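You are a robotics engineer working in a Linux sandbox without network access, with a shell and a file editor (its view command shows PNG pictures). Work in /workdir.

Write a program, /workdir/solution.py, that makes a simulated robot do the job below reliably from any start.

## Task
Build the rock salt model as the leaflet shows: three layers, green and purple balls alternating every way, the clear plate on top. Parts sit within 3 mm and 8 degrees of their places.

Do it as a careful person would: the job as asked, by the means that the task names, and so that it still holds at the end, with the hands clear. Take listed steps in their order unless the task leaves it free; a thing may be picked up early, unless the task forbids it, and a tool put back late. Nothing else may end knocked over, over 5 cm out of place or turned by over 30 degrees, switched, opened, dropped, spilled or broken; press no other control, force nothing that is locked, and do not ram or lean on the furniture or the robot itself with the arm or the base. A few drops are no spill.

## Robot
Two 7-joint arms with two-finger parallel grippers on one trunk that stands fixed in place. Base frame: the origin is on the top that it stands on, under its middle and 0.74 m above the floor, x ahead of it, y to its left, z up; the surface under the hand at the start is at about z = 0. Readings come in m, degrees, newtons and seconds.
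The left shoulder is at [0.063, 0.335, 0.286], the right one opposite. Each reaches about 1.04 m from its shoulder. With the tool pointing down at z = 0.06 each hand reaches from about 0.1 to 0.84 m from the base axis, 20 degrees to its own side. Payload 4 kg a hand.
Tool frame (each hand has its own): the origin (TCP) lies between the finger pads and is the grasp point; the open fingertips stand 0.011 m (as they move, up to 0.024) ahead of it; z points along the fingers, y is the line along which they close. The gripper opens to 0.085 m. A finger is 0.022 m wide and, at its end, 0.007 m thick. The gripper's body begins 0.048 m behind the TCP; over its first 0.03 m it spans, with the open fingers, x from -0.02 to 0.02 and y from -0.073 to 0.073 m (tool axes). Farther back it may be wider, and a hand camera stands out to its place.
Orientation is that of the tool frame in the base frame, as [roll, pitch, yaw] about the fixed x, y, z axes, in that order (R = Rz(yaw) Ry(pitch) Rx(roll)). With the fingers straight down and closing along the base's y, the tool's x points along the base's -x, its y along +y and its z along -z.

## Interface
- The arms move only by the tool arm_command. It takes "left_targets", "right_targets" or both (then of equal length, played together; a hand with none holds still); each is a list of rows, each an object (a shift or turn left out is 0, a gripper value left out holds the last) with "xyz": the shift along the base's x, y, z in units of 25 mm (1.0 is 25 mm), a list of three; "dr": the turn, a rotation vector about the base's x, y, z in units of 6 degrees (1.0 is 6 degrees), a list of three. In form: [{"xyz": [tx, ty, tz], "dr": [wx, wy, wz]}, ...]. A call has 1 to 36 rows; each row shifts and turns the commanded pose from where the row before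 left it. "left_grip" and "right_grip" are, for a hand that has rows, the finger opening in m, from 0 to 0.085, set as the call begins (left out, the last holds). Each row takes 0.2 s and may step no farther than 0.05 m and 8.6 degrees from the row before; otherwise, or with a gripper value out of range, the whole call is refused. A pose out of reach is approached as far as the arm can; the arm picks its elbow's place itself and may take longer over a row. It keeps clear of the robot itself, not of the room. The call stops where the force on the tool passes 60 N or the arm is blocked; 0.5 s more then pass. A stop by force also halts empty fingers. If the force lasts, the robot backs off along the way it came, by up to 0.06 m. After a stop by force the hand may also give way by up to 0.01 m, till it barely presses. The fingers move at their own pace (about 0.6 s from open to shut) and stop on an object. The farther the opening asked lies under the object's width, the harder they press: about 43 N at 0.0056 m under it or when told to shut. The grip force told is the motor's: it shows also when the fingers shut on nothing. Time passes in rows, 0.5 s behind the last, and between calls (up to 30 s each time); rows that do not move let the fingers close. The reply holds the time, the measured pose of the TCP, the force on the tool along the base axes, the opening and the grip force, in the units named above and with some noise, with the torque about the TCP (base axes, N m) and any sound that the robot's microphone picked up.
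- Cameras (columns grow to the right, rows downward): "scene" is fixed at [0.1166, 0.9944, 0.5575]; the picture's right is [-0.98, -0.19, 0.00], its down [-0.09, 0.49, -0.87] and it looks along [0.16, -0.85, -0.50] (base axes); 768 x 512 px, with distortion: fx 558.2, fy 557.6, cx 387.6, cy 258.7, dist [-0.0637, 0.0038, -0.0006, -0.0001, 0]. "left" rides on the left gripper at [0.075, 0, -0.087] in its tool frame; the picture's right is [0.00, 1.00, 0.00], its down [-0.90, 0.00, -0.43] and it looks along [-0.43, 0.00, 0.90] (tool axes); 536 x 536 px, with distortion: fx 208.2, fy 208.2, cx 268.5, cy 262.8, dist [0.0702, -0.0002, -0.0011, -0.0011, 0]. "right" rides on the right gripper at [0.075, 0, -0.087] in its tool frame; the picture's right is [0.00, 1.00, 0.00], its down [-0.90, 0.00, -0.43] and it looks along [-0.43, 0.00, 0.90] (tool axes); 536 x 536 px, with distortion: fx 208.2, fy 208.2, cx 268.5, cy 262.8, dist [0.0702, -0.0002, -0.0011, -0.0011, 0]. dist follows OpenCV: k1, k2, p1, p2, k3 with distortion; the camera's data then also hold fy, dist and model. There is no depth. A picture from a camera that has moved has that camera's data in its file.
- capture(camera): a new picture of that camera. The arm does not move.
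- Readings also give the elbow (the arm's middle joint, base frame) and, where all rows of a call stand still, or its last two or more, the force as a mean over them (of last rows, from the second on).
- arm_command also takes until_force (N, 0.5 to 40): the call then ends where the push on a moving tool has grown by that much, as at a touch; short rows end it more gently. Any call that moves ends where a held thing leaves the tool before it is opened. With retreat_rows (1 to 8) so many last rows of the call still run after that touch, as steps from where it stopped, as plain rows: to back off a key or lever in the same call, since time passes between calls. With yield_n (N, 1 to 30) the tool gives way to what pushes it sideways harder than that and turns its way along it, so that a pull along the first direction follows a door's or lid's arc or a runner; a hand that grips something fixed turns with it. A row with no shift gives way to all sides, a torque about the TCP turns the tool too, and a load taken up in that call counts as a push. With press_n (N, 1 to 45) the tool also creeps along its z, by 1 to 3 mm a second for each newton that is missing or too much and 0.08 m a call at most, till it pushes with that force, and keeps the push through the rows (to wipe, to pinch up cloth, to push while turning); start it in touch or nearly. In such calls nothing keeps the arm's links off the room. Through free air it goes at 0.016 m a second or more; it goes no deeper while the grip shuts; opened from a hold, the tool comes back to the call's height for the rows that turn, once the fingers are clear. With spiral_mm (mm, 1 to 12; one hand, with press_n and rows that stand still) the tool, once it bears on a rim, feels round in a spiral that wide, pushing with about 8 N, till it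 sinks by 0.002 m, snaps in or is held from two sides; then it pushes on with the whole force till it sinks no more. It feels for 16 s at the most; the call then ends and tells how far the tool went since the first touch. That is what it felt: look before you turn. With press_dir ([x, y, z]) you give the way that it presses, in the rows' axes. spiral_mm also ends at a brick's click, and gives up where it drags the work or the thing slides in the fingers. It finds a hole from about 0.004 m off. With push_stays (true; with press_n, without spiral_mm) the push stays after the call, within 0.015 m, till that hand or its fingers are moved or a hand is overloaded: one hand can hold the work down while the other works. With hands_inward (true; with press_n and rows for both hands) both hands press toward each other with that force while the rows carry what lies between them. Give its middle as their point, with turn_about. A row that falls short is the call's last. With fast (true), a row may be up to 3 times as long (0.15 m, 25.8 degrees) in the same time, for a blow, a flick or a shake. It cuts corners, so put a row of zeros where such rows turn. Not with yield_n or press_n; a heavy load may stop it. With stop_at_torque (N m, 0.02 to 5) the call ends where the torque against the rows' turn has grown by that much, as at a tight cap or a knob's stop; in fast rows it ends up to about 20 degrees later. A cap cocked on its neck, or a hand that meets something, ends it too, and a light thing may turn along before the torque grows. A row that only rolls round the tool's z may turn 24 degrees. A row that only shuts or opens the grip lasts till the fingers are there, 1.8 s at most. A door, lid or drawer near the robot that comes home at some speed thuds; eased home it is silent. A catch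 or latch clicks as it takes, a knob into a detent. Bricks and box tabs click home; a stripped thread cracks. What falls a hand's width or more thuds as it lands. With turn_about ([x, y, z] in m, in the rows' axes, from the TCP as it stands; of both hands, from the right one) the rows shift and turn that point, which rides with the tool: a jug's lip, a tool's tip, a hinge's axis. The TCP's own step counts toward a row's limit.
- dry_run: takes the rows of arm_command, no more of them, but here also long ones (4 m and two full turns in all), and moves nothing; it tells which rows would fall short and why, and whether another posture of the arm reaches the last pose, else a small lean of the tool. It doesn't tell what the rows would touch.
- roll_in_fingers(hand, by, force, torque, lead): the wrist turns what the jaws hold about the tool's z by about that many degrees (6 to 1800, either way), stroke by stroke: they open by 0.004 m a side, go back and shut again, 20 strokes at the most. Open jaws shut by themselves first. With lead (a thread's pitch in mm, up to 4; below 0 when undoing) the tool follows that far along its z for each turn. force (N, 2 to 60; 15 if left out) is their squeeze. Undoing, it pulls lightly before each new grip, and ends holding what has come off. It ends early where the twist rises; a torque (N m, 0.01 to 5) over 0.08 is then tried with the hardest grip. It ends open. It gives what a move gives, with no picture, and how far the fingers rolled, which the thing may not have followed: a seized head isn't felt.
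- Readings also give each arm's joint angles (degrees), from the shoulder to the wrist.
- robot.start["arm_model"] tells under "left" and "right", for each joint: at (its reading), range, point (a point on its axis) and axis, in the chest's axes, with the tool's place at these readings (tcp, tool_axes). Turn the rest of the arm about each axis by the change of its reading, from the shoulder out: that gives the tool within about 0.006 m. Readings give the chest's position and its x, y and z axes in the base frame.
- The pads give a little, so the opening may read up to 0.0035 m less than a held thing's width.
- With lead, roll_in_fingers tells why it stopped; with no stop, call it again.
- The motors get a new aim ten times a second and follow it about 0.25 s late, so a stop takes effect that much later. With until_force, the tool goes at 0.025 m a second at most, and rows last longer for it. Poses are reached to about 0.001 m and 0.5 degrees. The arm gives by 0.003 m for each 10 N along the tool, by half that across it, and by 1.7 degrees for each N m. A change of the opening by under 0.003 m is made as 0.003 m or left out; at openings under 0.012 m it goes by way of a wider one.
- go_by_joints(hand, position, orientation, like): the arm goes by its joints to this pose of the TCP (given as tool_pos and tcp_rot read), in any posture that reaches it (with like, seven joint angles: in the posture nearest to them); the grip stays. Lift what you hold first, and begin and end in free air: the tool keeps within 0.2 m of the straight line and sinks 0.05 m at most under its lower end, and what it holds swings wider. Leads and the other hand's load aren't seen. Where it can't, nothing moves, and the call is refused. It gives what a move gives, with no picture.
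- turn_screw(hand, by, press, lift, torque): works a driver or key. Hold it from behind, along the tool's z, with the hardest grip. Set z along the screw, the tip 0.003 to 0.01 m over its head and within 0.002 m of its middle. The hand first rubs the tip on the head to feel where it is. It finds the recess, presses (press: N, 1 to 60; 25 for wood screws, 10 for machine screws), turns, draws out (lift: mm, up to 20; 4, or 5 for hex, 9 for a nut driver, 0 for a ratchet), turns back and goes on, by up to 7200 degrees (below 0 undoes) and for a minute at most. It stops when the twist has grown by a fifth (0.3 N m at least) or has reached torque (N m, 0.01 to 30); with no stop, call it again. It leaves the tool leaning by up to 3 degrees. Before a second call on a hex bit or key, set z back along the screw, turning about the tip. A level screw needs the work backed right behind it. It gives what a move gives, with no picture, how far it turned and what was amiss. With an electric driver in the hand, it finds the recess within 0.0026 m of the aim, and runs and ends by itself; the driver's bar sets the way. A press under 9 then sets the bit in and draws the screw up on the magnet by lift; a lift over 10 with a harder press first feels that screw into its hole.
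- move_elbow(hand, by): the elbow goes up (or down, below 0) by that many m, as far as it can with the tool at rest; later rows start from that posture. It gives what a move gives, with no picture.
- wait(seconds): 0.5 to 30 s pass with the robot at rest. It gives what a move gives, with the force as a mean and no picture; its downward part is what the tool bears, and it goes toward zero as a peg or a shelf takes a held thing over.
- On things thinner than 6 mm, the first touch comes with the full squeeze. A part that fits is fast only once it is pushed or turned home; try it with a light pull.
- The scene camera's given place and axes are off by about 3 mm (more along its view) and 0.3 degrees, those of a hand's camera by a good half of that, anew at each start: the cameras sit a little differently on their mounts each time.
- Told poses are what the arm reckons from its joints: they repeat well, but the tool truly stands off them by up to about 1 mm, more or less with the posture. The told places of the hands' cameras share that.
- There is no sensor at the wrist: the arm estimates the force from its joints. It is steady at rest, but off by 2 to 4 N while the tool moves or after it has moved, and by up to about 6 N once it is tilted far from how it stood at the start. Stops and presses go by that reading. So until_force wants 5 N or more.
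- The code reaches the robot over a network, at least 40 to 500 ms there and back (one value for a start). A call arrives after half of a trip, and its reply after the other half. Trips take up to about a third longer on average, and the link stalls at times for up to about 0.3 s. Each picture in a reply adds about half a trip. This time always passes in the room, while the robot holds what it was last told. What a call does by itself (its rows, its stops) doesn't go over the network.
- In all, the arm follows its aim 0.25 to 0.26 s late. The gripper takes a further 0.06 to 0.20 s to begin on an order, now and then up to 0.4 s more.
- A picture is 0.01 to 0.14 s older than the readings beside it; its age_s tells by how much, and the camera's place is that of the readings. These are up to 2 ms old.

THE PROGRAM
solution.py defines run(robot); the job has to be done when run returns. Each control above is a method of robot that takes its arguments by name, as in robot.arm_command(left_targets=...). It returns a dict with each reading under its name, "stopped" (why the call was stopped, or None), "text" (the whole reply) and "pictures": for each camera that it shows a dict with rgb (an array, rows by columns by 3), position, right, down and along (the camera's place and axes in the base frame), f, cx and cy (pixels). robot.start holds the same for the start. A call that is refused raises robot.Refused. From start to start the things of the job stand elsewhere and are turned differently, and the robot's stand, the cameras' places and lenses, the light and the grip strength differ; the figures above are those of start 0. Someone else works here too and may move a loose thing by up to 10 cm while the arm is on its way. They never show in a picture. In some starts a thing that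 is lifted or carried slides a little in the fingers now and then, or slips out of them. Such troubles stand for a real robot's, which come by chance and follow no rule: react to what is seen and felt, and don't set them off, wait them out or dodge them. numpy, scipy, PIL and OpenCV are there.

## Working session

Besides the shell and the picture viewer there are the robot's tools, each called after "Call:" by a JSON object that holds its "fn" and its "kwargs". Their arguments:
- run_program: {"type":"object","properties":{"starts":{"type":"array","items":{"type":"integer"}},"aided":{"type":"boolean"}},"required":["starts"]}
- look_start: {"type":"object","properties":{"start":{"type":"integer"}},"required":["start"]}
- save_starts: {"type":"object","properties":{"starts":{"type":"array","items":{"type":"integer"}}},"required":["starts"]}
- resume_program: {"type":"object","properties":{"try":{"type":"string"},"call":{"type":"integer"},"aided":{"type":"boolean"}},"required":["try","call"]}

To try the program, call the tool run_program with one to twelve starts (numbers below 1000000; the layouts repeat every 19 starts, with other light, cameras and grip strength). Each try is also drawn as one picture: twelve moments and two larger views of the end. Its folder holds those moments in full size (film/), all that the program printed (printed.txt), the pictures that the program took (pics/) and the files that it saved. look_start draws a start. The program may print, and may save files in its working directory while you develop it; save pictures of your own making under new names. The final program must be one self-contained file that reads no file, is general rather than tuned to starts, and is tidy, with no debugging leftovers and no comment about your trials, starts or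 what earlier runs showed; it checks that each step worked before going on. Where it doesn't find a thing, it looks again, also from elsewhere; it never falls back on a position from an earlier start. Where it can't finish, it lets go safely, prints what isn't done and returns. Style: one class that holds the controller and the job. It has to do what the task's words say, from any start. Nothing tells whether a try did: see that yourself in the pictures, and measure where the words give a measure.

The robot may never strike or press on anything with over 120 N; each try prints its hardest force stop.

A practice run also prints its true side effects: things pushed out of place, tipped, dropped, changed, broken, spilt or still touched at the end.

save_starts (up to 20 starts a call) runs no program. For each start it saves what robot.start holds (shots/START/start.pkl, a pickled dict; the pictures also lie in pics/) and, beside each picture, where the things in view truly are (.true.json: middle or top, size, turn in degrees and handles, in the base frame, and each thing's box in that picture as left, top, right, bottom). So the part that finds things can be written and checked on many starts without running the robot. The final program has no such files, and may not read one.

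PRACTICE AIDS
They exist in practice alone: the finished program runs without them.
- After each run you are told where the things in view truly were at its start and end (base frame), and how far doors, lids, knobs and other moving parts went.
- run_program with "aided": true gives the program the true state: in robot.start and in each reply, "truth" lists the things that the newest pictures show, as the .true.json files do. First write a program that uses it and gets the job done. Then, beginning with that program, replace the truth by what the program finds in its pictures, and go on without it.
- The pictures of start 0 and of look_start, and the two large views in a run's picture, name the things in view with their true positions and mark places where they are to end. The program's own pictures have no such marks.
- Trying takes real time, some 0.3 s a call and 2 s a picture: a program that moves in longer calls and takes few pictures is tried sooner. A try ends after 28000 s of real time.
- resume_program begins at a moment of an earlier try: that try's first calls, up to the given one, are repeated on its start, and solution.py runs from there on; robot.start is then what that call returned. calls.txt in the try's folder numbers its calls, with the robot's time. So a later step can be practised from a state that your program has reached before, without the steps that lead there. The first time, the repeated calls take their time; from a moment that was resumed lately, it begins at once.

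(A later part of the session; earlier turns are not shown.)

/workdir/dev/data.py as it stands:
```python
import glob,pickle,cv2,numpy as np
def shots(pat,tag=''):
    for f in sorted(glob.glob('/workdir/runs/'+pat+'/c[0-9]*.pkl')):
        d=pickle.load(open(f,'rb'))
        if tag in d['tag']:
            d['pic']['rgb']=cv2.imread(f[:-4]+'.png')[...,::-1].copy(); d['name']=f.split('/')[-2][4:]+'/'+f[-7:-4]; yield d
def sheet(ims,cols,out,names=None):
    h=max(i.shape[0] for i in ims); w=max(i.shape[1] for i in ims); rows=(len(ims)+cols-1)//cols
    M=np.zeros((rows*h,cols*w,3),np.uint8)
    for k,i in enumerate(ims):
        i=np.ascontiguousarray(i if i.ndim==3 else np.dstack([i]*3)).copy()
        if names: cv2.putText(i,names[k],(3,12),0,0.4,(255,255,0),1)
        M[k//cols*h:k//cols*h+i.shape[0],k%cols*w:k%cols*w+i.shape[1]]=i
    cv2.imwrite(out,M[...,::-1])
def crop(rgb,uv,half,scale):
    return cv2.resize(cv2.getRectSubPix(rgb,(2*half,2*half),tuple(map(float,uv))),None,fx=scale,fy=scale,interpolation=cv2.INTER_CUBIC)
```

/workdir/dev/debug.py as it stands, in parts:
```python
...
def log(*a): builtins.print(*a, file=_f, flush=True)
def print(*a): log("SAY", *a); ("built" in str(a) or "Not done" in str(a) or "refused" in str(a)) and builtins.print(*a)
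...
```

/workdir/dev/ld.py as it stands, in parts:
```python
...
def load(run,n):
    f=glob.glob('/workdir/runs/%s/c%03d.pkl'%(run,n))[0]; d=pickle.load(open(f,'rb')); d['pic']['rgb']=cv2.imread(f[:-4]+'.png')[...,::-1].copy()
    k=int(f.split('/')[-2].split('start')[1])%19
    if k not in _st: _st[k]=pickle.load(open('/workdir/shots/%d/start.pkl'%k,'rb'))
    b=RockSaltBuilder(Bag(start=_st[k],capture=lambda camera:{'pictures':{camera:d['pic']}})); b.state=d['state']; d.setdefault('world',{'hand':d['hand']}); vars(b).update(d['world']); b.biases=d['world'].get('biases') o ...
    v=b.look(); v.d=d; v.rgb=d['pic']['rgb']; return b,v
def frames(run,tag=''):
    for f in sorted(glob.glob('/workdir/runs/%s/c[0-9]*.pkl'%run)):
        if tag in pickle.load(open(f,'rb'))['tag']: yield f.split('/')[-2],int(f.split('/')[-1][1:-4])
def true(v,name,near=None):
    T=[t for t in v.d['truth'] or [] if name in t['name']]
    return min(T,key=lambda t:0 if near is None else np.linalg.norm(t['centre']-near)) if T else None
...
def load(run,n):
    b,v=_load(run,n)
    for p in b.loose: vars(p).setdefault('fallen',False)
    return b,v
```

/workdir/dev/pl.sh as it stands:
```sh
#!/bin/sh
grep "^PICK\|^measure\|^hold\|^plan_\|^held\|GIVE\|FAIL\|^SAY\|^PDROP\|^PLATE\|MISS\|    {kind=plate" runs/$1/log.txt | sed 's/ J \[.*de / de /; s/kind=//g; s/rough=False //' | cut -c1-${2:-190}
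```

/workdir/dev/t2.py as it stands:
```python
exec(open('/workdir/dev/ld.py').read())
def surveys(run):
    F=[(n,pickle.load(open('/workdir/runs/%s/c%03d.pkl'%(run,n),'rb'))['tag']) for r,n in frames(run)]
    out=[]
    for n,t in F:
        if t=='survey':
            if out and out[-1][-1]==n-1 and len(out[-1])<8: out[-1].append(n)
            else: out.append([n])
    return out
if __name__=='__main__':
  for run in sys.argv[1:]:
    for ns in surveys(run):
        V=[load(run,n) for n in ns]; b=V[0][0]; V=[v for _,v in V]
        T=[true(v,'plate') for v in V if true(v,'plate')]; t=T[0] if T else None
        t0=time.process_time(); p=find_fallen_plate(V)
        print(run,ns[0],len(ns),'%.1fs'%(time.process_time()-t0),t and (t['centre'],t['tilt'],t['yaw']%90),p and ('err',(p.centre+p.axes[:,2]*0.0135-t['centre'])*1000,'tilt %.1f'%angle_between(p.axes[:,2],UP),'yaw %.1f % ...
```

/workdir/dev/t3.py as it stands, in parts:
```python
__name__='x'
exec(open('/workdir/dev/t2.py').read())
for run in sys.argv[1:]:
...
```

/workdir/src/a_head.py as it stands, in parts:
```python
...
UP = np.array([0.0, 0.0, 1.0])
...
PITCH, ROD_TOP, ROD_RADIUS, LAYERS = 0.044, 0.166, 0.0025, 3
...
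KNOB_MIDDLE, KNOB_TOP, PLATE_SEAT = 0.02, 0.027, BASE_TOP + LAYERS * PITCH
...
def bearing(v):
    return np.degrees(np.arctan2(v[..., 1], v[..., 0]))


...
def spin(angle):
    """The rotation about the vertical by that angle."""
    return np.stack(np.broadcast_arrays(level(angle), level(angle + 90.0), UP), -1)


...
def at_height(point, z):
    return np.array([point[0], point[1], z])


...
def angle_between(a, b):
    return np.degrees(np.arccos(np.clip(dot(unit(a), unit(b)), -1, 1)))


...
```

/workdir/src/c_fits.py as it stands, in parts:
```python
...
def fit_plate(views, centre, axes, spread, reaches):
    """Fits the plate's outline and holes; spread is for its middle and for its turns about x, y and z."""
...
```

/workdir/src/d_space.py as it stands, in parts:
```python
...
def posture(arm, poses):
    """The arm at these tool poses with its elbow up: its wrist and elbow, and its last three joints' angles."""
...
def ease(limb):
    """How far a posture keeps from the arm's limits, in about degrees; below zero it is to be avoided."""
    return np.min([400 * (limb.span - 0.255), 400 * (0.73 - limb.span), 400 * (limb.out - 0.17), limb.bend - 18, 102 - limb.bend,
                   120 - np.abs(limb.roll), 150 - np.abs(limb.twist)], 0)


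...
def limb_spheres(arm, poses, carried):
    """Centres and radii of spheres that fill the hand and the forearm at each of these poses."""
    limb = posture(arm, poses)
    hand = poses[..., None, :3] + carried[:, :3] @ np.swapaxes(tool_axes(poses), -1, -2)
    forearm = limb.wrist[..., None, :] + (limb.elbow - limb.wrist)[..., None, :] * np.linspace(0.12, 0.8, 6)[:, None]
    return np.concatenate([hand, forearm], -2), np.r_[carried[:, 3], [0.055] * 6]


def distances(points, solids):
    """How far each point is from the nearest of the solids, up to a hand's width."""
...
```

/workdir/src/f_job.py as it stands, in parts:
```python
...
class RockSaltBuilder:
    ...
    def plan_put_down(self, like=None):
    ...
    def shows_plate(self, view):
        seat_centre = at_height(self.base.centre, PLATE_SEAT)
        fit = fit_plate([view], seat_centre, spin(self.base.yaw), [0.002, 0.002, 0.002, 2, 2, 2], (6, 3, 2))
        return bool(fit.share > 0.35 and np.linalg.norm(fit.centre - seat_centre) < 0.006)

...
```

```bash
cd /workdir && for s in 125 131; do echo == $s; dev/pl.sh 030_start$s 170 | sed -n '/PDROP/,$p' | grep -v "^measure\|^held" | head -40; done
```

```text
== 125
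PDROP 3 9 [0.1948 0.0692 0.2245 20.2 0.2002 -0.0625] off 0.169
SAY plate: not held
    {plate centre=[0.2210 0.0912 -0.0000] ax=[-0.  0.  1.]} 
PLATE [([0.22, 0.092, 0.014], 0)] ['{plate centre=[0.2210 0.0912 -0.0000] ax=[-0.  0.  1.]}'] False
PICK {part={plate centre=[0.2210 0.0912 -0.0000] ax=[-0.  0.  1.]} hand=right pose=[0.2210 0.0912 0.0358 330.0 0.0000 0.0000] cost=0.696} [3 3 3 3]
hold 0.021 0.0199 {plate centre=[0.0001 -0.0000 0.0364] ax=[ 0. -0. -1.]}
plan_install {plate rod=None turn=0 pose=[0.3304 0.1657 0.1887 -13.8 0.0000 0.0000]}
PDROP 2 5 [0.2739 0.1282 0.2239 -21.8 0.0000 0.0000] off 0.068
SAY plate: not held
    {plate centre=[0.1497 -0.0387 0.0261] ax=[-0.4   0.49 -0.77]} 
PLATE [([0.145, -0.032, 0.016], 139)] ['{plate centre=[0.1497 -0.0387 0.0261] ax=[-0.4   0.49 -0.77]}'] False
PICK {part={plate centre=[0.1497 -0.0387 0.0261] ax=[-0.4   0.49 -0.77]} hand=right pose=[0.1481 -0.0373 0.0294 -226.5 -10.0 -3.3] cost=3.042} [3 3 3 3]
hold 0.0684 0.0679 {plate centre=[-0.0016 -0.0000 0.0039] ax=[0.77 0.   0.63]}
plan_install None
plan_put_down {yaw=0.000 rest=15 pose=[0.1784 0.0616 0.0304 135.1 -9.8 0.1971]}
plan_put_down {yaw=0.000 rest=15 pose=[0.1784 0.0616 0.0304 135.1 -9.8 0.1971]}
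    {plate centre=[0.1819 0.0599 0.0228] ax=[-0.47  0.49 -0.73]} 
PLATE [([0.177, 0.066, 0.016], 139)] ['{plate centre=[0.1819 0.0599 0.0228] ax=[-0.47  0.49 -0.73]}'] False
PICK {part={plate centre=[0.1819 0.0599 0.0228] ax=[-0.47  0.49 -0.73]} hand=right pose=[0.1803 0.0615 0.0262 -226.0 -10.0 -0.3377] cost=2.838} [3 3 3 3]
hold 0.0684 0.0679 {plate centre=[-0.0020 0.0000 0.0033] ax=[0.78 0.   0.62]}
plan_install None
plan_put_down {yaw=0.000 rest=15 pose=[0.1782 0.0618 0.0295 134.4 -9.9 0.1970]}
plan_put_down {yaw=0.000 rest=15 pose=[0.1782 0.0618 0.0295 134.4 -9.9 0.1970]}
    {plate centre=[0.1818 0.0585 0.0273] ax=[-0.4   0.49 -0.77]} 
PLATE [([0.177, 0.066, 0.016], 139)] ['{plate centre=[0.1818 0.0585 0.0273] ax=[-0.4   0.49 -0.77]}'] False
PICK {part={plate centre=[0.1818 0.0585 0.0273] ax=[-0.4   0.49 -0.77]} hand=right pose=[0.1802 0.0599 0.0306 -226.9 -10.0 -2.9] cost=2.938} [3 3 3 3]
hold 0.0684 0.0679 {plate centre=[-0.0016 -0.0000 0.0044] ax=[ 0.78 -0.    0.63]}
plan_install None
plan_put_down {yaw=0.000 rest=15 pose=[0.1784 0.0616 0.0308 134.1 -9.9 -0.5911]}
plan_put_down {yaw=0.000 rest=15 pose=[0.1784 0.0616 0.0308 134.1 -9.9 -0.5911]}
    {plate centre=[0.1816 0.0596 0.0223] ax=[-0.47  0.48 -0.74]} 
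PLATE [([0.177, 0.065, 0.016], 139)] ['{plate centre=[0.1816 0.0596 0.0223] ax=[-0.47  0.48 -0.74]}'] False
PICK {part={plate centre=[0.1816 0.0596 0.0223] ax=[-0.47  0.48 -0.74]} hand=right pose=[0.1800 0.0612 0.0257 -225.4 -10.0 0.2364] cost=2.837} [3 3 3 3]
hold 0.0684 0.0679 {plate centre=[-0.0020 -0.0000 0.0037] ax=[0.77 0.   0.63]}
plan_install None
plan_put_down {yaw=0.000 rest=15 pose=[0.1782 0.0619 0.0301 134.6 -9.8 0.3942]}
plan_put_down {yaw=0.000 rest=15 pose=[0.1782 0.0619 0.0301 134.6 -9.8 0.3942]}
    {plate centre=[0.1822 0.0587 0.0280] ax=[-0.41  0.49 -0.76]} 
PLATE [([0.177, 0.066, 0.016], 139)] ['{plate centre=[0.1822 0.0587 0.0280] ax=[-0.41  0.49 -0.76]}'] False
PICK {part={plate centre=[0.1822 0.0587 0.0280] ax=[-0.41  0.49 -0.76]} hand=right pose=[0.1806 0.0601 0.0313 -226.4 -10.0 -3.1] cost=2.937} [3 3 3 3]
== 131
PDROP 9 13 [0.3546 0.0451 0.2201 116.1 0.3999 -0.0250] off 0.099
SAY plate: not held
    {plate centre=[0.3705 0.0561 -0.0000] ax=[ 0. -0.  1.]} 
PLATE [([0.374, 0.053, 0.024], 19)] ['{plate centre=[0.3705 0.0561 -0.0000] ax=[ 0. -0.  1.]}'] False
PICK {part={plate centre=[0.3705 0.0561 -0.0000] ax=[ 0. -0.  1.]} hand=left pose=[0.3705 0.0561 0.0323 75.0 0.0000 0.0000] cost=0.294} [3 3 3 3]
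GIVE WAY
PICK {part={plate centre=[0.3736 0.0569 -0.0000] ax=[ 0. -0.  1.]} hand=left pose=[0.3736 0.0569 0.0323 270.0 0.0000 0.0000] cost=0.667} [3 3 3 3]
GIVE WAY
PICK {part={plate centre=[0.3734 0.0588 0.0000] ax=[ 0. -0.  1.]} hand=right pose=[0.3734 0.0588 0.0323 270.0 0.0000 0.0000] cost=1.006} [3 3 3 3]
GIVE WAY
PICK {part={plate centre=[0.3729 0.0580 0.0000] ax=[ 0. -0.  1.]} hand=right pose=[0.3729 0.0580 0.0323 75.0 0.0000 0.0000] cost=0.881} [3 3 3 3]
GIVE WAY
PICK {part={plate centre=[0.3737 0.0507 0.0000] ax=[ 0. -0.  1.]} hand=right pose=[0.3737 0.0507 0.0323 0.0000 0.0000 0.0000] cost=0.931} [3 3 3 3]
GIVE WAY
PICK {part={plate centre=[0.3707 0.0563 0.0000] ax=[ 0. -0.  1.]} hand=right pose=[0.3707 0.0563 0.0323 315.0 0.0000 0.0000] cost=1.518} [3 3 3 3]
  #450 t838 r c 13 [0.3720 0.0579 0.0323 -45.0 0.0000 0.0000] err [ 0.1  0.3 15.5] [-0.1  0.1  0. ] F [-1.3, -0.8, 0.8] w 0.032 de 0.09 FAIL stopped in row 12 (right hand
  #451 t839 r c 4 [0.3720 0.0579 0.0323 -45.0 0.0000 0.0000] err [ 0.6  0.3 15.4] [-0.  0.  0.] F [-1.9, -0.2, 0.4] w 0.0325 de 0.09 FAIL stopped in row 3 (right hand): t
GIVE WAY
PICK {part={plate centre=[0.3720 0.0579 0.0000] ax=[ 0. -0.  1.]} hand=right pose=[0.3720 0.0579 0.0323 270.0 0.0000 0.0000] cost=2.110} [3 3 3 3]
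  #459 t852 r c 14 [0.3744 0.0562 0.0323 -90.0 0.0000 0.0000] err [ 1.4 -0.6 12.7] [-0.2  0.   0.1] F [-1.9, -0.9, 0.1] w 0.0325 de 0.13 FAIL stopped in row 13 (right han
  #460 t854 r c 3 [0.3744 0.0562 0.0323 -90.0 0.0000 0.0000] err [ 1.4 -0.2 12.8] [ 0.3 -0.   0.1] F [-1.1, -0.4, 0.1] w 0.0325 de 0.12 FAIL stopped in row 2 (right hand)
GIVE WAY
PICK {part={plate centre=[0.3744 0.0562 0.0000] ax=[ 0. -0.  1.]} hand=left pose=[0.3744 0.0562 0.0323 315.0 0.0000 0.0000] cost=1.980} [3 3 3 3]
GIVE WAY
PICK {part={plate centre=[0.3748 0.0556 0.0000] ax=[ 0. -0.  1.]} hand=left pose=[0.3748 0.0556 0.0323 240.0 0.0000 0.0000] cost=1.629} [3 3 3 3]
  #475 t882 l c 14 [0.3765 0.0565 0.0323 -120.0 0.0000 0.0000] err [-0.2 -0.6 14.3] [ 0.   0.2 -0. ] F [-1.7, -0.7, 0.6] w 0.032 de 0.02 FAIL stopped in row 13 (left hand
  #476 t883 l c 3 [0.3765 0.0565 0.0323 -120.0 0.0000 0.0000] err [-0.3  0.3 14.9] [0.  0.1 0. ] F [-1.7, -0.7, 0.8] w 0.032 de 0.03 FAIL stopped in row 2 (left hand): th
GIVE WAY
PICK {part={plate centre=[0.3765 0.0565 0.0000] ax=[ 0. -0.  1.]} hand=left pose=[0.3765 0.0565 0.0323 180.0 0.0000 0.0000] cost=2.152} [3 3 3 3]
  #484 t897 l c 14 [0.3784 0.0557 0.0323 180.0 0.0000 0.0000] err [ 0.4 -0.8 22.9] [0.  0.1 0. ] F [-1.3, -1.4, -0.7] w 0.0316 de 0.05 FAIL stopped in row 11 (left hand):
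  #485 t899 l c 5 [0.3784 0.0557 0.0323 180.0 0.0000 0.0000] err [-0.5 -0.9 14.2] [ 0.1 -0.3 -0.2] F [-2.3, -2.3, 0.1] w 0.0316 de 0.05 FAIL stopped in row 4 (left hand):
GIVE WAY
PICK {part={plate centre=[0.3784 0.0557 0.0000] ax=[ 0. -0.  1.]} hand=left pose=[0.3784 0.0557 0.0323 345.0 0.0000 0.0000] cost=2.337} [3 3 3 3]
GIVE WAY
PICK {part={plate centre=[0.3739 0.0586 0.0000] ax=[ 0. -0.  1.]} hand=left pose=[0.3739 0.0586 0.0323 270.0 0.0000 0.0000] cost=2.918} [3 3 3 3]
GIVE WAY
PICK {part={plate centre=[0.3754 0.0597 0.0000] ax=[ 0. -0.  1.]} hand=left pose=[0.3754 0.0597 0.0323 75.0 0.0000 0.0000] cost=3.465} [3 3 3 3]
GIVE WAY
PICK {part={plate centre=[0.3752 0.0580 0.0000] ax=[ 0. -0.  1.]} hand=right pose=[0.3752 0.0580 0.0323 75.0 0.0000 0.0000] cost=3.406} [3 3 3 3]
GIVE WAY
```

```bash
cd /workdir && cat > dev/t4.py <<'EOF'
exec(open('/workdir/dev/ld.py').read())
run=sys.argv[1]
ns=[n for r,n in frames(run,'put_down')]
print(ns)
b,v=load(run,ns[int(sys.argv[2])]); b.setbacks=[]
print(b.base.centre,[x.centre for x in b.boards],b.hand,b.held.axes[:,2],b.leaflet.centre)
_c=cheapest
def cheapest(arm,routes,costs,carried,solids):
    limb=posture(arm,routes); slack=ease(limb).min(1)
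    lean=np.round(routes[:,0,4]); ok=np.isfinite(costs)
    print('n',len(costs),'finite',ok.sum(),'reach',(ok&(slack>=0)).sum())
    for l in np.unique(lean[ok]):
        m=ok&(lean==l); mm=m&(slack>=0)
        if mm.any():
            c,r=limb_spheres(arm,routes[mm][:400],carried); gap=(np.minimum(distances(c,solids),c[...,2])-r).min((1,2))
            print(l,m.sum(),mm.sum(),'best gap %.4f'%gap.max(),(gap>0).sum(),'cost %.2f'%costs[mm].min())
        else: print(l,m.sum(),0)
    return _c(arm,routes,costs,carried,solids)
p=b.plan_put_down(); print(vars(p))
EOF
python dev/t4.py 030_start125 0
```

```text
[]Traceback (most recent call last):
  File "/workdir/dev/t4.py", line 5, in <module>
    b,v=load(run,ns[int(sys.argv[2])]); b.setbacks=[]
                 ~~^^^^^^^^^^^^^^^^^^
IndexError: list index out of range
```

```bash
cd /workdir && grep -n "plan_put_down" -B3 runs/030_start125/log.txt | grep pic | head -3; python - <<'EOF'
import pickle,glob,collections
print(collections.Counter(pickle.load(open(f,'rb'))['tag'] for f in glob.glob('/workdir/runs/030_start125/c*.pkl')))
EOF
```

```text
394-  #250 pic 76
603-  #392 pic 118
667-  #438 pic 133
Counter({'_lk': 401})
```

```bash
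cd /workdir && sed -i "s/^ns=.*/ns=[int(sys.argv[2])]/; s/ns\[int(sys.argv\[2\])\]/ns[0]/" dev/t4.py && python dev/t4.py 030_start125 118; sed -n 598,606p runs/030_start125/log.txt | cut -c1-200
```

```text
[118]
[0.33 0.17 0.  ] [array([0.34, 0.34, 0.  ]), array([ 0.35, -0.05,  0.  ])] right [0.77 0.   0.63] [0.56 0.17 0.  ]
n 18720 finite 3510 reach 625
-10.0 1170 623 best gap 0.0153 385 cost 3.00
59.0 1170 2 best gap -0.0299 0 cost 1.62
69.0 1170 0
{'spot': array([0.18, 0.06, 0.  ]), 'yaw': np.float64(0.0), 'rest': np.int64(15), 'pose': array([  0.18,   0.06,   0.03, 135.07,  -9.8 ,   0.2 ])}
  #389 t791 r m 2 [0.1475 -0.0364 0.0510 135.1 -9.8 0.1971] err [-0.3 -0.7  0. ] [0. 0. 0.] F [-0.7, 1.8, 0.8] w 0.0679 J [ 87  31   8 127   8  28  48] de 0.01 
  #390 t793 r m 6 [0.1472 -0.0371 0.2300 135.1 -9.8 0.1971] err [-0.5 -0.3  0. ] [0. 0. 0.] F [0.3, 1.1, 1.2] w 0.0679 J [ 87   9   7 113   8  64  51] de 0.00 
plan_install None
plan_put_down {yaw=0.000 rest=15 pose=[0.1784 0.0616 0.0304 135.1 -9.8 0.1971]}
  #391 t795 r m 3 [0.1784 0.0616 0.2300 135.1 -9.8 0.1971] err [-0.   0.9 -0.3] [ 0.1 -0.1  0.2] F [-1.0, 0.5, 0.7] w 0.0679 J [85 22  9 95  5 69 56] de 0.01 
  #392 pic 118
held {kind=plate centre=[-0.0016 -0.0000 0.0039] ax=[0.77 0.   0.63]} UNSEEN true-est [ -4.    6.2 -11.1] tilt 140
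base True {centre=[0.3304 0.1653 0.0000] yaw=92.407}
plan_put_down {yaw=0.000 rest=15 pose=[0.1784 0.0616 0.0304 135.1 -9.8 0.1971]}
```

```bash
cd /workdir && python - <<'EOF'
s=open('dev/t2.py').read()
s=s.replace("""F=[(n,pickle.load(open('/workdir/runs/%s/c%03d.pkl'%(run,n),'rb'))['tag']) for r,n in frames(run)]""",
"""D=[(n,pickle.load(open('/workdir/runs/%s/c%03d.pkl'%(run,n),'rb'))) for r,n in frames(run)]
    F=[(n,'survey' if abs(d['state'][d['hand']+'_tool_pos'][2]-0.33)<0.004 else d['tag']) for n,d in D]""")
s=s.replace("print(run,ns[0]","t and t['tilt']<30 and print(run,ns[0]").replace("(t['centre'],t['tilt'],t['yaw']%90)","(t['centre'],t['tilt'])").replace(""",'yaw %.1f %.1f'%(bearing(p.axes[:,0])%90,bearing(p.axes[:,1])%90)""","")
open('dev/t2.py','w').write(s)
EOF
nproc; for s in 120 121 122 123 124 126 128 131; do (OMP_NUM_THREADS=1 timeout 500 python dev/t2.py 030_start$s > /tmp/t2_$s.txt 2>&1 &) ; done; sleep 100; cat /tmp/t2_1??.txt | cut -c10-150
```

```text
2
```

```bash
sleep 200; pgrep -fc dev/t2.py; cat /tmp/t2_1??.txt | cut -c10-150
```

```text
0
120 1 6 12.3s ([0.253, -0.193, 0.014], 0) ('err', array([ 0.65, -1.58,  0.91]), 'tilt 5.3')
120 89 8 13.1s ([0.274, 0.165, 0.18], 7) ('err', array([-0.61, -0.68,  0.25]), 'tilt 6.3')
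121 1 6 12.5s ([0.121, 0.022, 0.014], 0) ('err', array([-2.07, -1.01, -1.97]), 'tilt 1.5')
121 101 8 13.3s ([0.199, 0.083, 0.024], 19) ('err', array([-0.97, -0.33, -0.25]), 'tilt 20.1')
121 125 8 13.0s ([0.198, 0.081, 0.023], 18) ('err', array([-0.62, -0.64,  0.31]), 'tilt 19.1')
121 139 6 13.1s ([0.198, 0.081, 0.023], 18) ('err', array([ 0.17,  1.47, -2.06]), 'tilt 12.7')
121 151 8 12.0s ([0.253, 0.176, 0.18], 0) ('err', array([-1.27,  0.2 , -0.2 ]), 'tilt 0.7')
121 162 6 13.3s ([0.253, 0.176, 0.18], 0) ('err', array([-1.47,  0.2 , -0.34]), 'tilt 0.2')
121 171 8 13.2s ([0.253, 0.176, 0.18], 0) ('err', array([-1.29,  0.15, -0.33]), 'tilt 0.4')
121 182 6 13.0s ([0.253, 0.176, 0.18], 0) ('err', array([-1.24,  0.28, -0.21]), 'tilt 0.3')
121 191 8 12.2s ([0.253, 0.176, 0.18], 0) ('err', array([-1.29,  0.38, -0.09]), 'tilt 0.4')
121 202 6 12.9s ([0.253, 0.176, 0.18], 0) ('err', array([-1.41,  0.31, -0.51]), 'tilt 0.3')
121 211 8 12.6s ([0.253, 0.176, 0.18], 0) ('err', array([-1.23,  0.04, -0.23]), 'tilt 0.9')
122 1 6 12.4s ([0.278, -0.377, 0.014], 0) ('err', array([ 0.6 , -1.31,  1.31]), 'tilt 3.0')
122 37 6 13.0s ([0.278, -0.377, 0.014], 0) ('err', array([ 0.33, -1.16,  2.18]), 'tilt 5.5')
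122 129 8 12.8s ([0.279, 0.086, 0.165], 0) ('err', array([1.35, 0.41, 1.11]), 'tilt 1.5')
123 1 6 12.5s ([0.398, -0.364, 0.014], 0) ('err', array([-1.26,  1.72,  5.99]), 'tilt 2.0')
123 88 8 13.1s ([0.403, -0.07, 0.02], 12) ('err', array([-0.87,  0.48,  1.12]), 'tilt 13.7')
123 126 8 12.8s ([0.406, 0.034, 0.165], 0) ('err', array([-0.96, -0.59,  2.23]), 'tilt 1.8')
123 134 6 13.1s ([0.406, 0.034, 0.165], 0) ('err', array([-0.3 , -0.56,  2.2 ]), 'tilt 0.3')
124 1 6 12.2s ([0.053, -0.188, 0.014], 0) None
124 77 8 13.2s ([0.053, -0.188, 0.014], 0) ('err', array([-1.49,  2.29,  2.92]), 'tilt 4.5')
124 105 6 12.7s ([0.053, -0.188, 0.014], 0) ('err', array([-3.63,  2.24, -0.31]), 'tilt 3.5')
124 158 8 13.0s ([0.325, 0.063, 0.178], 21) ('err', array([  5.22,  -5.02, -19.4 ]), 'tilt 159.7')
124 170 8 11.7s ([0.325, 0.063, 0.178], 21) ('err', array([  5.14,  -5.07, -19.85]), 'tilt 159.5')
124 182 8 13.1s ([0.325, 0.063, 0.178], 21) ('err', array([  5.04,  -4.97, -19.76]), 'tilt 159.6')
124 194 8 13.0s ([0.325, 0.063, 0.178], 21) ('err', array([-0.38,  0.59,  1.19]), 'tilt 20.4')
124 202 6 13.0s ([0.325, 0.063, 0.178], 21) ('err', array([  5.14,  -4.93, -19.91]), 'tilt 159.7')
124 212 8 12.1s ([0.325, 0.063, 0.178], 21) ('err', array([  5.05,  -4.79, -19.88]), 'tilt 159.7')
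124 224 8 12.7s ([0.325, 0.063, 0.178], 21) ('err', array([  5.03,  -4.75, -19.81]), 'tilt 160.0')
126 1 6 12.5s ([0.205, -0.327, 0.014], 0) None
126 89 8 13.2s ([0.182, -0.178, 0.014], 0) ('err', array([ 0.56, -0.24,  3.29]), 'tilt 4.3')
126 103 6 12.7s ([0.347, -0.046, 0.014], 0) ('err', array([-0.59,  0.04,  2.02]), 'tilt 1.1')
126 115 8 13.3s ([0.371, -0.04, 0.025], 15) ('err', array([-1.15, -0.78,  1.83]), 'tilt 16.1')
126 133 6 12.1s ([0.372, -0.041, 0.025], 15) ('err', array([-0.67, -0.72,  0.7 ]), 'tilt 14.9')
126 157 8 13.6s ([0.37, -0.042, 0.025], 14) ('err', array([-0.45, -1.13,  0.8 ]), 'tilt 15.2')
128 1 6 12.4s ([0.365, -0.247, 0.014], 0) ('err', array([-0.03,  0.48,  1.95]), 'tilt 2.5')
128 49 6 13.1s ([0.365, -0.247, 0.014], 0) ('err', array([ 0.92, -0.51,  1.96]), 'tilt 0.7')
128 107 8 12.8s ([0.29, 0.05, 0.165], 0) ('err', array([ 2.27,  0.53, -0.02]), 'tilt 0.3')
131 1 6 12.5s ([0.473, -0.225, 0.014], 0) ('err', array([-1.01, -0.36, -3.2 ]), 'tilt 1.7')
131 16 8 13.2s ([0.473, -0.225, 0.014], 0) ('err', array([ 0.43, -0.42,  0.39]), 'tilt 1.2')
131 115 8 12.8s ([0.374, 0.053, 0.024], 19) ('err', array([-0.1 , -0.66,  0.53]), 'tilt 18.8')
```

```bash
cd /workdir && cat > dev/t5.py <<'EOF'
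exec(open('/workdir/dev/ld.py').read())
import re
def new(b,views):
    seat_centre=at_height(b.base.centre,PLATE_SEAT); out=[]
    for z in (PLATE_SEAT,ROD_TOP):
        f=fit_plate(views,at_height(b.base.centre,z),spin(b.base.yaw),[0.003,0.003,0.003,3,3,3],(7,4,2))
        out.append('sh %.2f n %3d d %s t %.0f'%(f.share,f.count,np.round((f.centre-seat_centre)*1000),angle_between(f.axes[:,2],UP)))
    return ' | '.join(out)
for run in sys.argv[1:]:
    pics=[]; seen=0
    for l in open('runs/%s/log.txt'%run):
        m=re.search(r' pic (\d+)',l)
        if m: pics.append(int(m[1]))
        k=3 if l.startswith('INSPECT [3 3 3 3]') else 1 if re.match('SAY plate: (in|not seen)',l) else 0
        if not k or seen>3: continue
        seen+=1
        V=[load(run,n) for n in pics[-k:]]; b=V[-1][0]; V=[v for _,v in V]; t=true(V[-1],'plate')
        print(run[:3],run[9:],pics[-1],k,t and t['centre'][2],[int(b.shows_plate(v)) for v in V],new(b,V),flush=True)
EOF
(OMP_NUM_THREADS=1 python dev/t5.py $(ls runs | grep "^030") > /tmp/a.txt 2>&1 &); OMP_NUM_THREADS=1 python dev/t5.py $(ls runs | grep "^02[1-489]") > /tmp/b.txt 2>&1; sleep 5; cat /tmp/a.txt /tmp/b.txt | cut -c1-130
```

```text
030 120 99 3 0.18 [0, 1, 0] sh 0.34 n 113 d [-1. -1.  3.] t 10 | sh 0.67 n 199 d [ 3. -1. 14.] t 7
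030 121 111 3 0.024 [0, 0, 0] sh 0.17 n  61 d [-0. -1. -3.] t 1 | sh 0.14 n  47 d [-0. -1. 11.] t 3
030 121 135 3 0.023 [0, 0, 0] sh 0.20 n  69 d [-0. -0. -3.] t 1 | sh 0.18 n  60 d [-0. -1. 10.] t 4
030 121 147 3 0.023 [0, 0, 0] sh 0.19 n  67 d [-0. -1. -3.] t 0 | sh 0.16 n  53 d [ 0. -1. 10.] t 4
030 122 139 3 0.165 [1, 1, 1] sh 0.66 n 223 d [-0.  0.  0.] t 0 | sh 0.31 n 101 d [-1. -1.  8.] t 6
030 123 98 3 0.02 [0, 0, 0] sh 0.23 n  72 d [-1. -1. -3.] t 1 | sh 0.09 n  26 d [-0. -1. 13.] t 1
030 123 142 3 0.165 [1, 1, 1] sh 0.65 n 199 d [ 1. -1.  0.] t 0 | sh 0.25 n  73 d [ 1. -1.  8.] t 3
030 124 168 3 0.178 [0, 0, 0] sh 0.24 n  73 d [-1. -0.  3.] t 4 | sh 0.20 n  56 d [-2.  0. 12.] t 6
030 124 180 3 0.178 [0, 0, 0] sh 0.28 n  85 d [-1. -1.  2.] t 4 | sh 0.20 n  57 d [-1.  1. 14.] t 7
030 124 192 3 0.178 [0, 0, 0] sh 0.25 n  78 d [-1. -1.  2.] t 3 | sh 0.17 n  47 d [-1.  2. 14.] t 6
030 124 210 3 0.178 [0, 0, 0] sh 0.27 n  85 d [-1. -1.  2.] t 4 | sh 0.18 n  51 d [-2.  1. 13.] t 5
030 125 102 3 0.014 [0, 0, 0] sh 0.22 n  82 d [-1.  1. -1.] t 1 | sh 0.22 n  73 d [1. 0. 9.] t 1
030 125 114 3 0.016 [0, 0, 0] sh 0.18 n  70 d [-1.  0. -2.] t 3 | sh 0.20 n  70 d [ 0.  0. 10.] t 2
030 125 129 3 0.016 [0, 0, 0] sh 0.21 n  81 d [-0. -0. -3.] t 1 | sh 0.22 n  75 d [ 1.  1. 10.] t 0
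030 125 142 3 0.016 [0, 0, 0] sh 0.21 n  80 d [-1.  0. -2.] t 1 | sh 0.20 n  68 d [ 1. -0.  9.] t 2
030 126 99 3 0.014 [0, 0, 0] sh 0.18 n  55 d [ 1.  0. -2.] t 1 | sh 0.19 n  57 d [ 1.  3. 11.] t 1
030 126 111 3 0.014 [0, 0, 0] sh 0.20 n  62 d [ 0.  0. -1.] t 2 | sh 0.16 n  48 d [ 0.  2. 11.] t 1
030 126 125 3 0.025 [0, 0, 0] sh 0.19 n  60 d [-0. -0. -2.] t 1 | sh 0.19 n  56 d [ 1.  2. 10.] t 2
030 126 141 3 0.025 [0, 0, 0] sh 0.23 n  70 d [ 1.  0. -0.] t 1 | sh 0.22 n  65 d [ 1.  2. 11.] t 1
030 127 108 3 0.016 [0, 0, 0] sh 0.17 n  67 d [-0. -1. -3.] t 1 | sh 0.14 n  49 d [ 1. -1. 13.] t 7
030 127 121 3 0.016 [0, 0, 0] sh 0.15 n  57 d [-1. -1. -3.] t 2 | sh 0.14 n  50 d [-1. -1. 15.] t 1
030 127 136 3 0.014 [0, 0, 0] sh 0.19 n  72 d [-1. -1. -2.] t 1 | sh 0.18 n  66 d [ 0. -1. 12.] t 9
030 127 148 3 0.021 [0, 0, 0] sh 0.16 n  61 d [-0. -1. -3.] t 1 | sh 0.15 n  55 d [ 0. -0. 13.] t 7
021 84 14 3 0.014 [0, 0, 0] sh 0.19 n  67 d [-1. -0. -3.] t 2 | sh 0.14 n  41 d [-1.  0. 15.] t 2
021 84 31 3 0.014 [0, 0, 0] sh 0.18 n  62 d [-2. -0. -3.] t 2 | sh 0.15 n  46 d [ 1. -1. 15.] t 3
021 84 43 3 0.18 [0, 0, 0] sh 0.10 n  34 d [-1.  1.  1.] t 1 | sh 0.72 n 215 d [ 2.  2. 15.] t 0
021 84 54 3 0.18 [0, 0, 0] sh 0.18 n  62 d [-3. -1.  1.] t 6 | sh 0.72 n 214 d [ 3.  1. 15.] t 0
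022 88 14 3 0.016 [0, 0, 0] sh 0.17 n  54 d [-0. -0. -2.] t 1 | sh 0.16 n  49 d [-0.  2. 12.] t 3
022 88 23 3 0.016 [0, 0, 0] sh 0.24 n  75 d [-1.  0. -3.] t 1 | sh 0.19 n  57 d [-0.  2. 11.] t 3
022 88 34 3 0.016 [0, 0, 0] sh 0.19 n  61 d [-1. -0. -2.] t 2 | sh 0.21 n  64 d [-0.  1. 11.] t 3
023 89 18 3 0.014 [0, 0, 0] sh 0.17 n  67 d [ 0. -1. -2.] t 2 | sh 0.12 n  43 d [ 2. -1. 13.] t 4
023 89 38 3 0.165 [1, 1, 1] sh 0.67 n 259 d [ 0. -1.  0.] t 1 | sh 0.21 n  75 d [ 1. -0. 10.] t 4
024 90 14 3 0.02 [0, 0, 0] sh 0.18 n  58 d [-1. -1. -2.] t 2 | sh 0.12 n  36 d [-1. -2. 14.] t 1
028 82 9 3 0.014 [0, 0, 0] sh 0.23 n  78 d [-1. -1. -3.] t 1 | sh 0.14 n  42 d [-0. -1. 13.] t 5
028 82 23 3 0.014 [0, 0, 0] sh 0.23 n  80 d [-1. -1. -3.] t 1 | sh 0.14 n  43 d [ 0. -1. 13.] t 4
028 82 33 3 0.014 [0, 0, 0] sh 0.27 n  92 d [-1. -1. -3.] t 1 | sh 0.18 n  56 d [ 1. -2. 12.] t 2
028 82 47 3 0.014 [0, 0, 0] sh 0.23 n  78 d [-1. -1. -2.] t 0 | sh 0.16 n  49 d [ 0. -2. 13.] t 2
029 82 9 3 0.014 [0, 0, 0] sh 0.26 n  89 d [-1. -1. -3.] t 0 | sh 0.15 n  48 d [-0. -1. 12.] t 4
029 82 24 3 0.014 [0, 0, 0] sh 0.26 n  86 d [-1. -1. -2.] t 1 | sh 0.15 n  48 d [ 0. -1. 12.] t 1
029 82 37 3 0.014 [0, 0, 0] sh 0.24 n  82 d [-1. -1. -3.] t 1 | sh 0.15 n  48 d [-1. -1. 14.] t 4
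029 82 43 1 0.165 [1] sh 0.73 n  93 d [-1. -1. -1.] t 1 | sh 0.43 n  55 d [ 1.  5. 15.] t 6
```

```bash
cd /workdir && (OMP_NUM_THREADS=1 python dev/t5.py $(ls runs | grep "^01[2367]") > /tmp/a.txt 2>&1 &); OMP_NUM_THREADS=1 python dev/t5.py $(ls runs | grep "^01[89]\|^020") > /tmp/b.txt 2>&1; sleep 8; cat /tmp/a.txt /tmp/b.txt | awk '$4==1' | cut -c1-100 | head -50; grep -c "" /tmp/a.txt; tail -2 /tmp/a.txt
```

```text
012 40 90 1 0.165 [1] sh 0.76 n  97 d [-0. -0. -1.] t 1 | sh 0.40 n  51 d [1. 1. 8.] t 4
012 41 102 1 0.165 [1] sh 0.71 n  91 d [-0. -0. -0.] t 1 | sh 0.27 n  35 d [ 2. -3. 14.] t 6
012 45 103 1 0.165 [1] sh 0.75 n  96 d [ 1.  0. -0.] t 0 | sh 0.40 n  48 d [ 4.  4. 13.] t 5
012 48 102 1 0.165 [1] sh 0.65 n  41 d [-0.  0.  1.] t 1 | sh 0.36 n  21 d [-2. -3. 11.] t 1
012 49 126 1 0.165 [1] sh 0.73 n  93 d [-1. -4. -4.] t 2 | sh 0.59 n  76 d [-1. -1.  4.] t 7
012 50 92 1 0.165 [1] sh 0.72 n  92 d [-0.  1.  1.] t 1 | sh 0.51 n  65 d [-0. -1.  6.] t 8
012 51 96 1 0.165 [1] sh 0.75 n  96 d [-0.  0.  0.] t 0 | sh 0.48 n  62 d [-4.  4. 13.] t 2
012 52 94 1 0.165 [1] sh 0.67 n  64 d [ 0. -0.  1.] t 2 | sh 0.45 n  34 d [-2.  3. 10.] t 3
012 54 95 1 0.165 [1] sh 0.67 n  86 d [ 0. -0.  1.] t 1 | sh 0.40 n  51 d [ 2.  2. 13.] t 6
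012 55 105 1 0.165 [1] sh 0.77 n  98 d [-2. -0. -0.] t 2 | sh 0.45 n  57 d [-2. -1.  5.] t 5
012 56 94 1 0.165 [1] sh 0.76 n  97 d [0. 1. 1.] t 0 | sh 0.34 n  44 d [ 4.  5. 13.] t 3
013 57 233 1 0.165 [1] sh 0.77 n  98 d [ 0.  1. -0.] t 1 | sh 0.55 n  71 d [-0.  2.  4.] t 6
013 59 181 1 0.165 [1] sh 0.75 n  96 d [-1.  0.  0.] t 1 | sh 0.47 n  60 d [1. 1. 8.] t 2
013 60 189 1 0.165 [1] sh 0.70 n  90 d [-1. -1.  0.] t 0 | sh 0.45 n  58 d [-0. -2.  5.] t 7
013 62 186 1 0.165 [1] sh 0.83 n 106 d [-0.  0.  1.] t 0 | sh 0.47 n  60 d [ 4.  2. 11.] t 1
016 63 179 1 0.165 [1] sh 0.75 n  96 d [-0.  1. -0.] t 0 | sh 0.59 n  75 d [-0. -1.  7.] t 8
016 65 182 1 0.165 [1] sh 0.83 n 106 d [ 0. -0. -0.] t 0 | sh 0.51 n  65 d [1. 2. 4.] t 6
016 67 182 1 0.165 [1] sh 0.69 n  88 d [-0.  0.  1.] t 1 | sh 0.38 n  49 d [ 4. -4. 14.] t 4
016 68 284 1 0.165 [1] sh 0.74 n  95 d [ 0. -0. -0.] t 0 | sh 0.41 n  52 d [-1. -0.  7.] t 12
016 69 175 1 0.165 [1] sh 0.69 n  79 d [-0. -0.  0.] t 1 | sh 0.34 n  37 d [-3.  6. 18.] t 7
016 70 193 1 0.165 [1] sh 0.73 n  93 d [ 0.  0. -0.] t 1 | sh 0.45 n  57 d [ 2.  3. 13.] t 6
017 71 112 1 0.165 [1] sh 0.69 n  50 d [-1.  1.  0.] t 1 | sh 0.51 n  35 d [-4.  3. 11.] t 5
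017 72 128 1 0.165 [1] sh 0.75 n  96 d [ 1. -0.  0.] t 0 | sh 0.52 n  67 d [ 1. -3.  3.] t 4
017 73 112 1 0.165 [1] sh 0.67 n  86 d [-2. -1. -1.] t 2 | sh 0.32 n  41 d [ 2.  5. 12.] t 2
017 74 124 1 0.165 [1] sh 0.68 n  87 d [-1. -0. -1.] t 1 | sh 0.50 n  62 d [-4. -1.  3.] t 7
017 75 112 1 0.165 [1] sh 0.64 n  78 d [1. 1. 2.] t 2 | sh 0.27 n  31 d [ 3.  4. 13.] t 4
017 76 133 1 0.165 [1] sh 0.71 n  91 d [-1. -2. -1.] t 1 | sh 0.42 n  54 d [-1. -1.  7.] t 6
017 77 117 1 0.165 [1] sh 0.70 n  89 d [0. 0. 0.] t 0 | sh 0.34 n  43 d [ 4.  3. 12.] t 3
017 78 110 1 0.165 [1] sh 0.67 n  86 d [-0.  1. -2.] t 1 | sh 0.36 n  46 d [ 4. -3. 15.] t 8
017 79 144 1 0.165 [1] sh 0.66 n  84 d [0. 0. 0.] t 0 | sh 0.33 n  39 d [ 5.  3. 13.] t 2
39
017 78 113 3 0.165 [1, 1, 1] sh 0.64 n 203 d [ 1. -0. -0.] t 0 | sh 0.36 n 113 d [-1.  1.  7.] t 4
017 79 144 1 0.165 [1] sh 0.66 n  84 d [0. 0. 0.] t 0 | sh 0.33 n  39 d [ 5.  3. 13.] t 2
```

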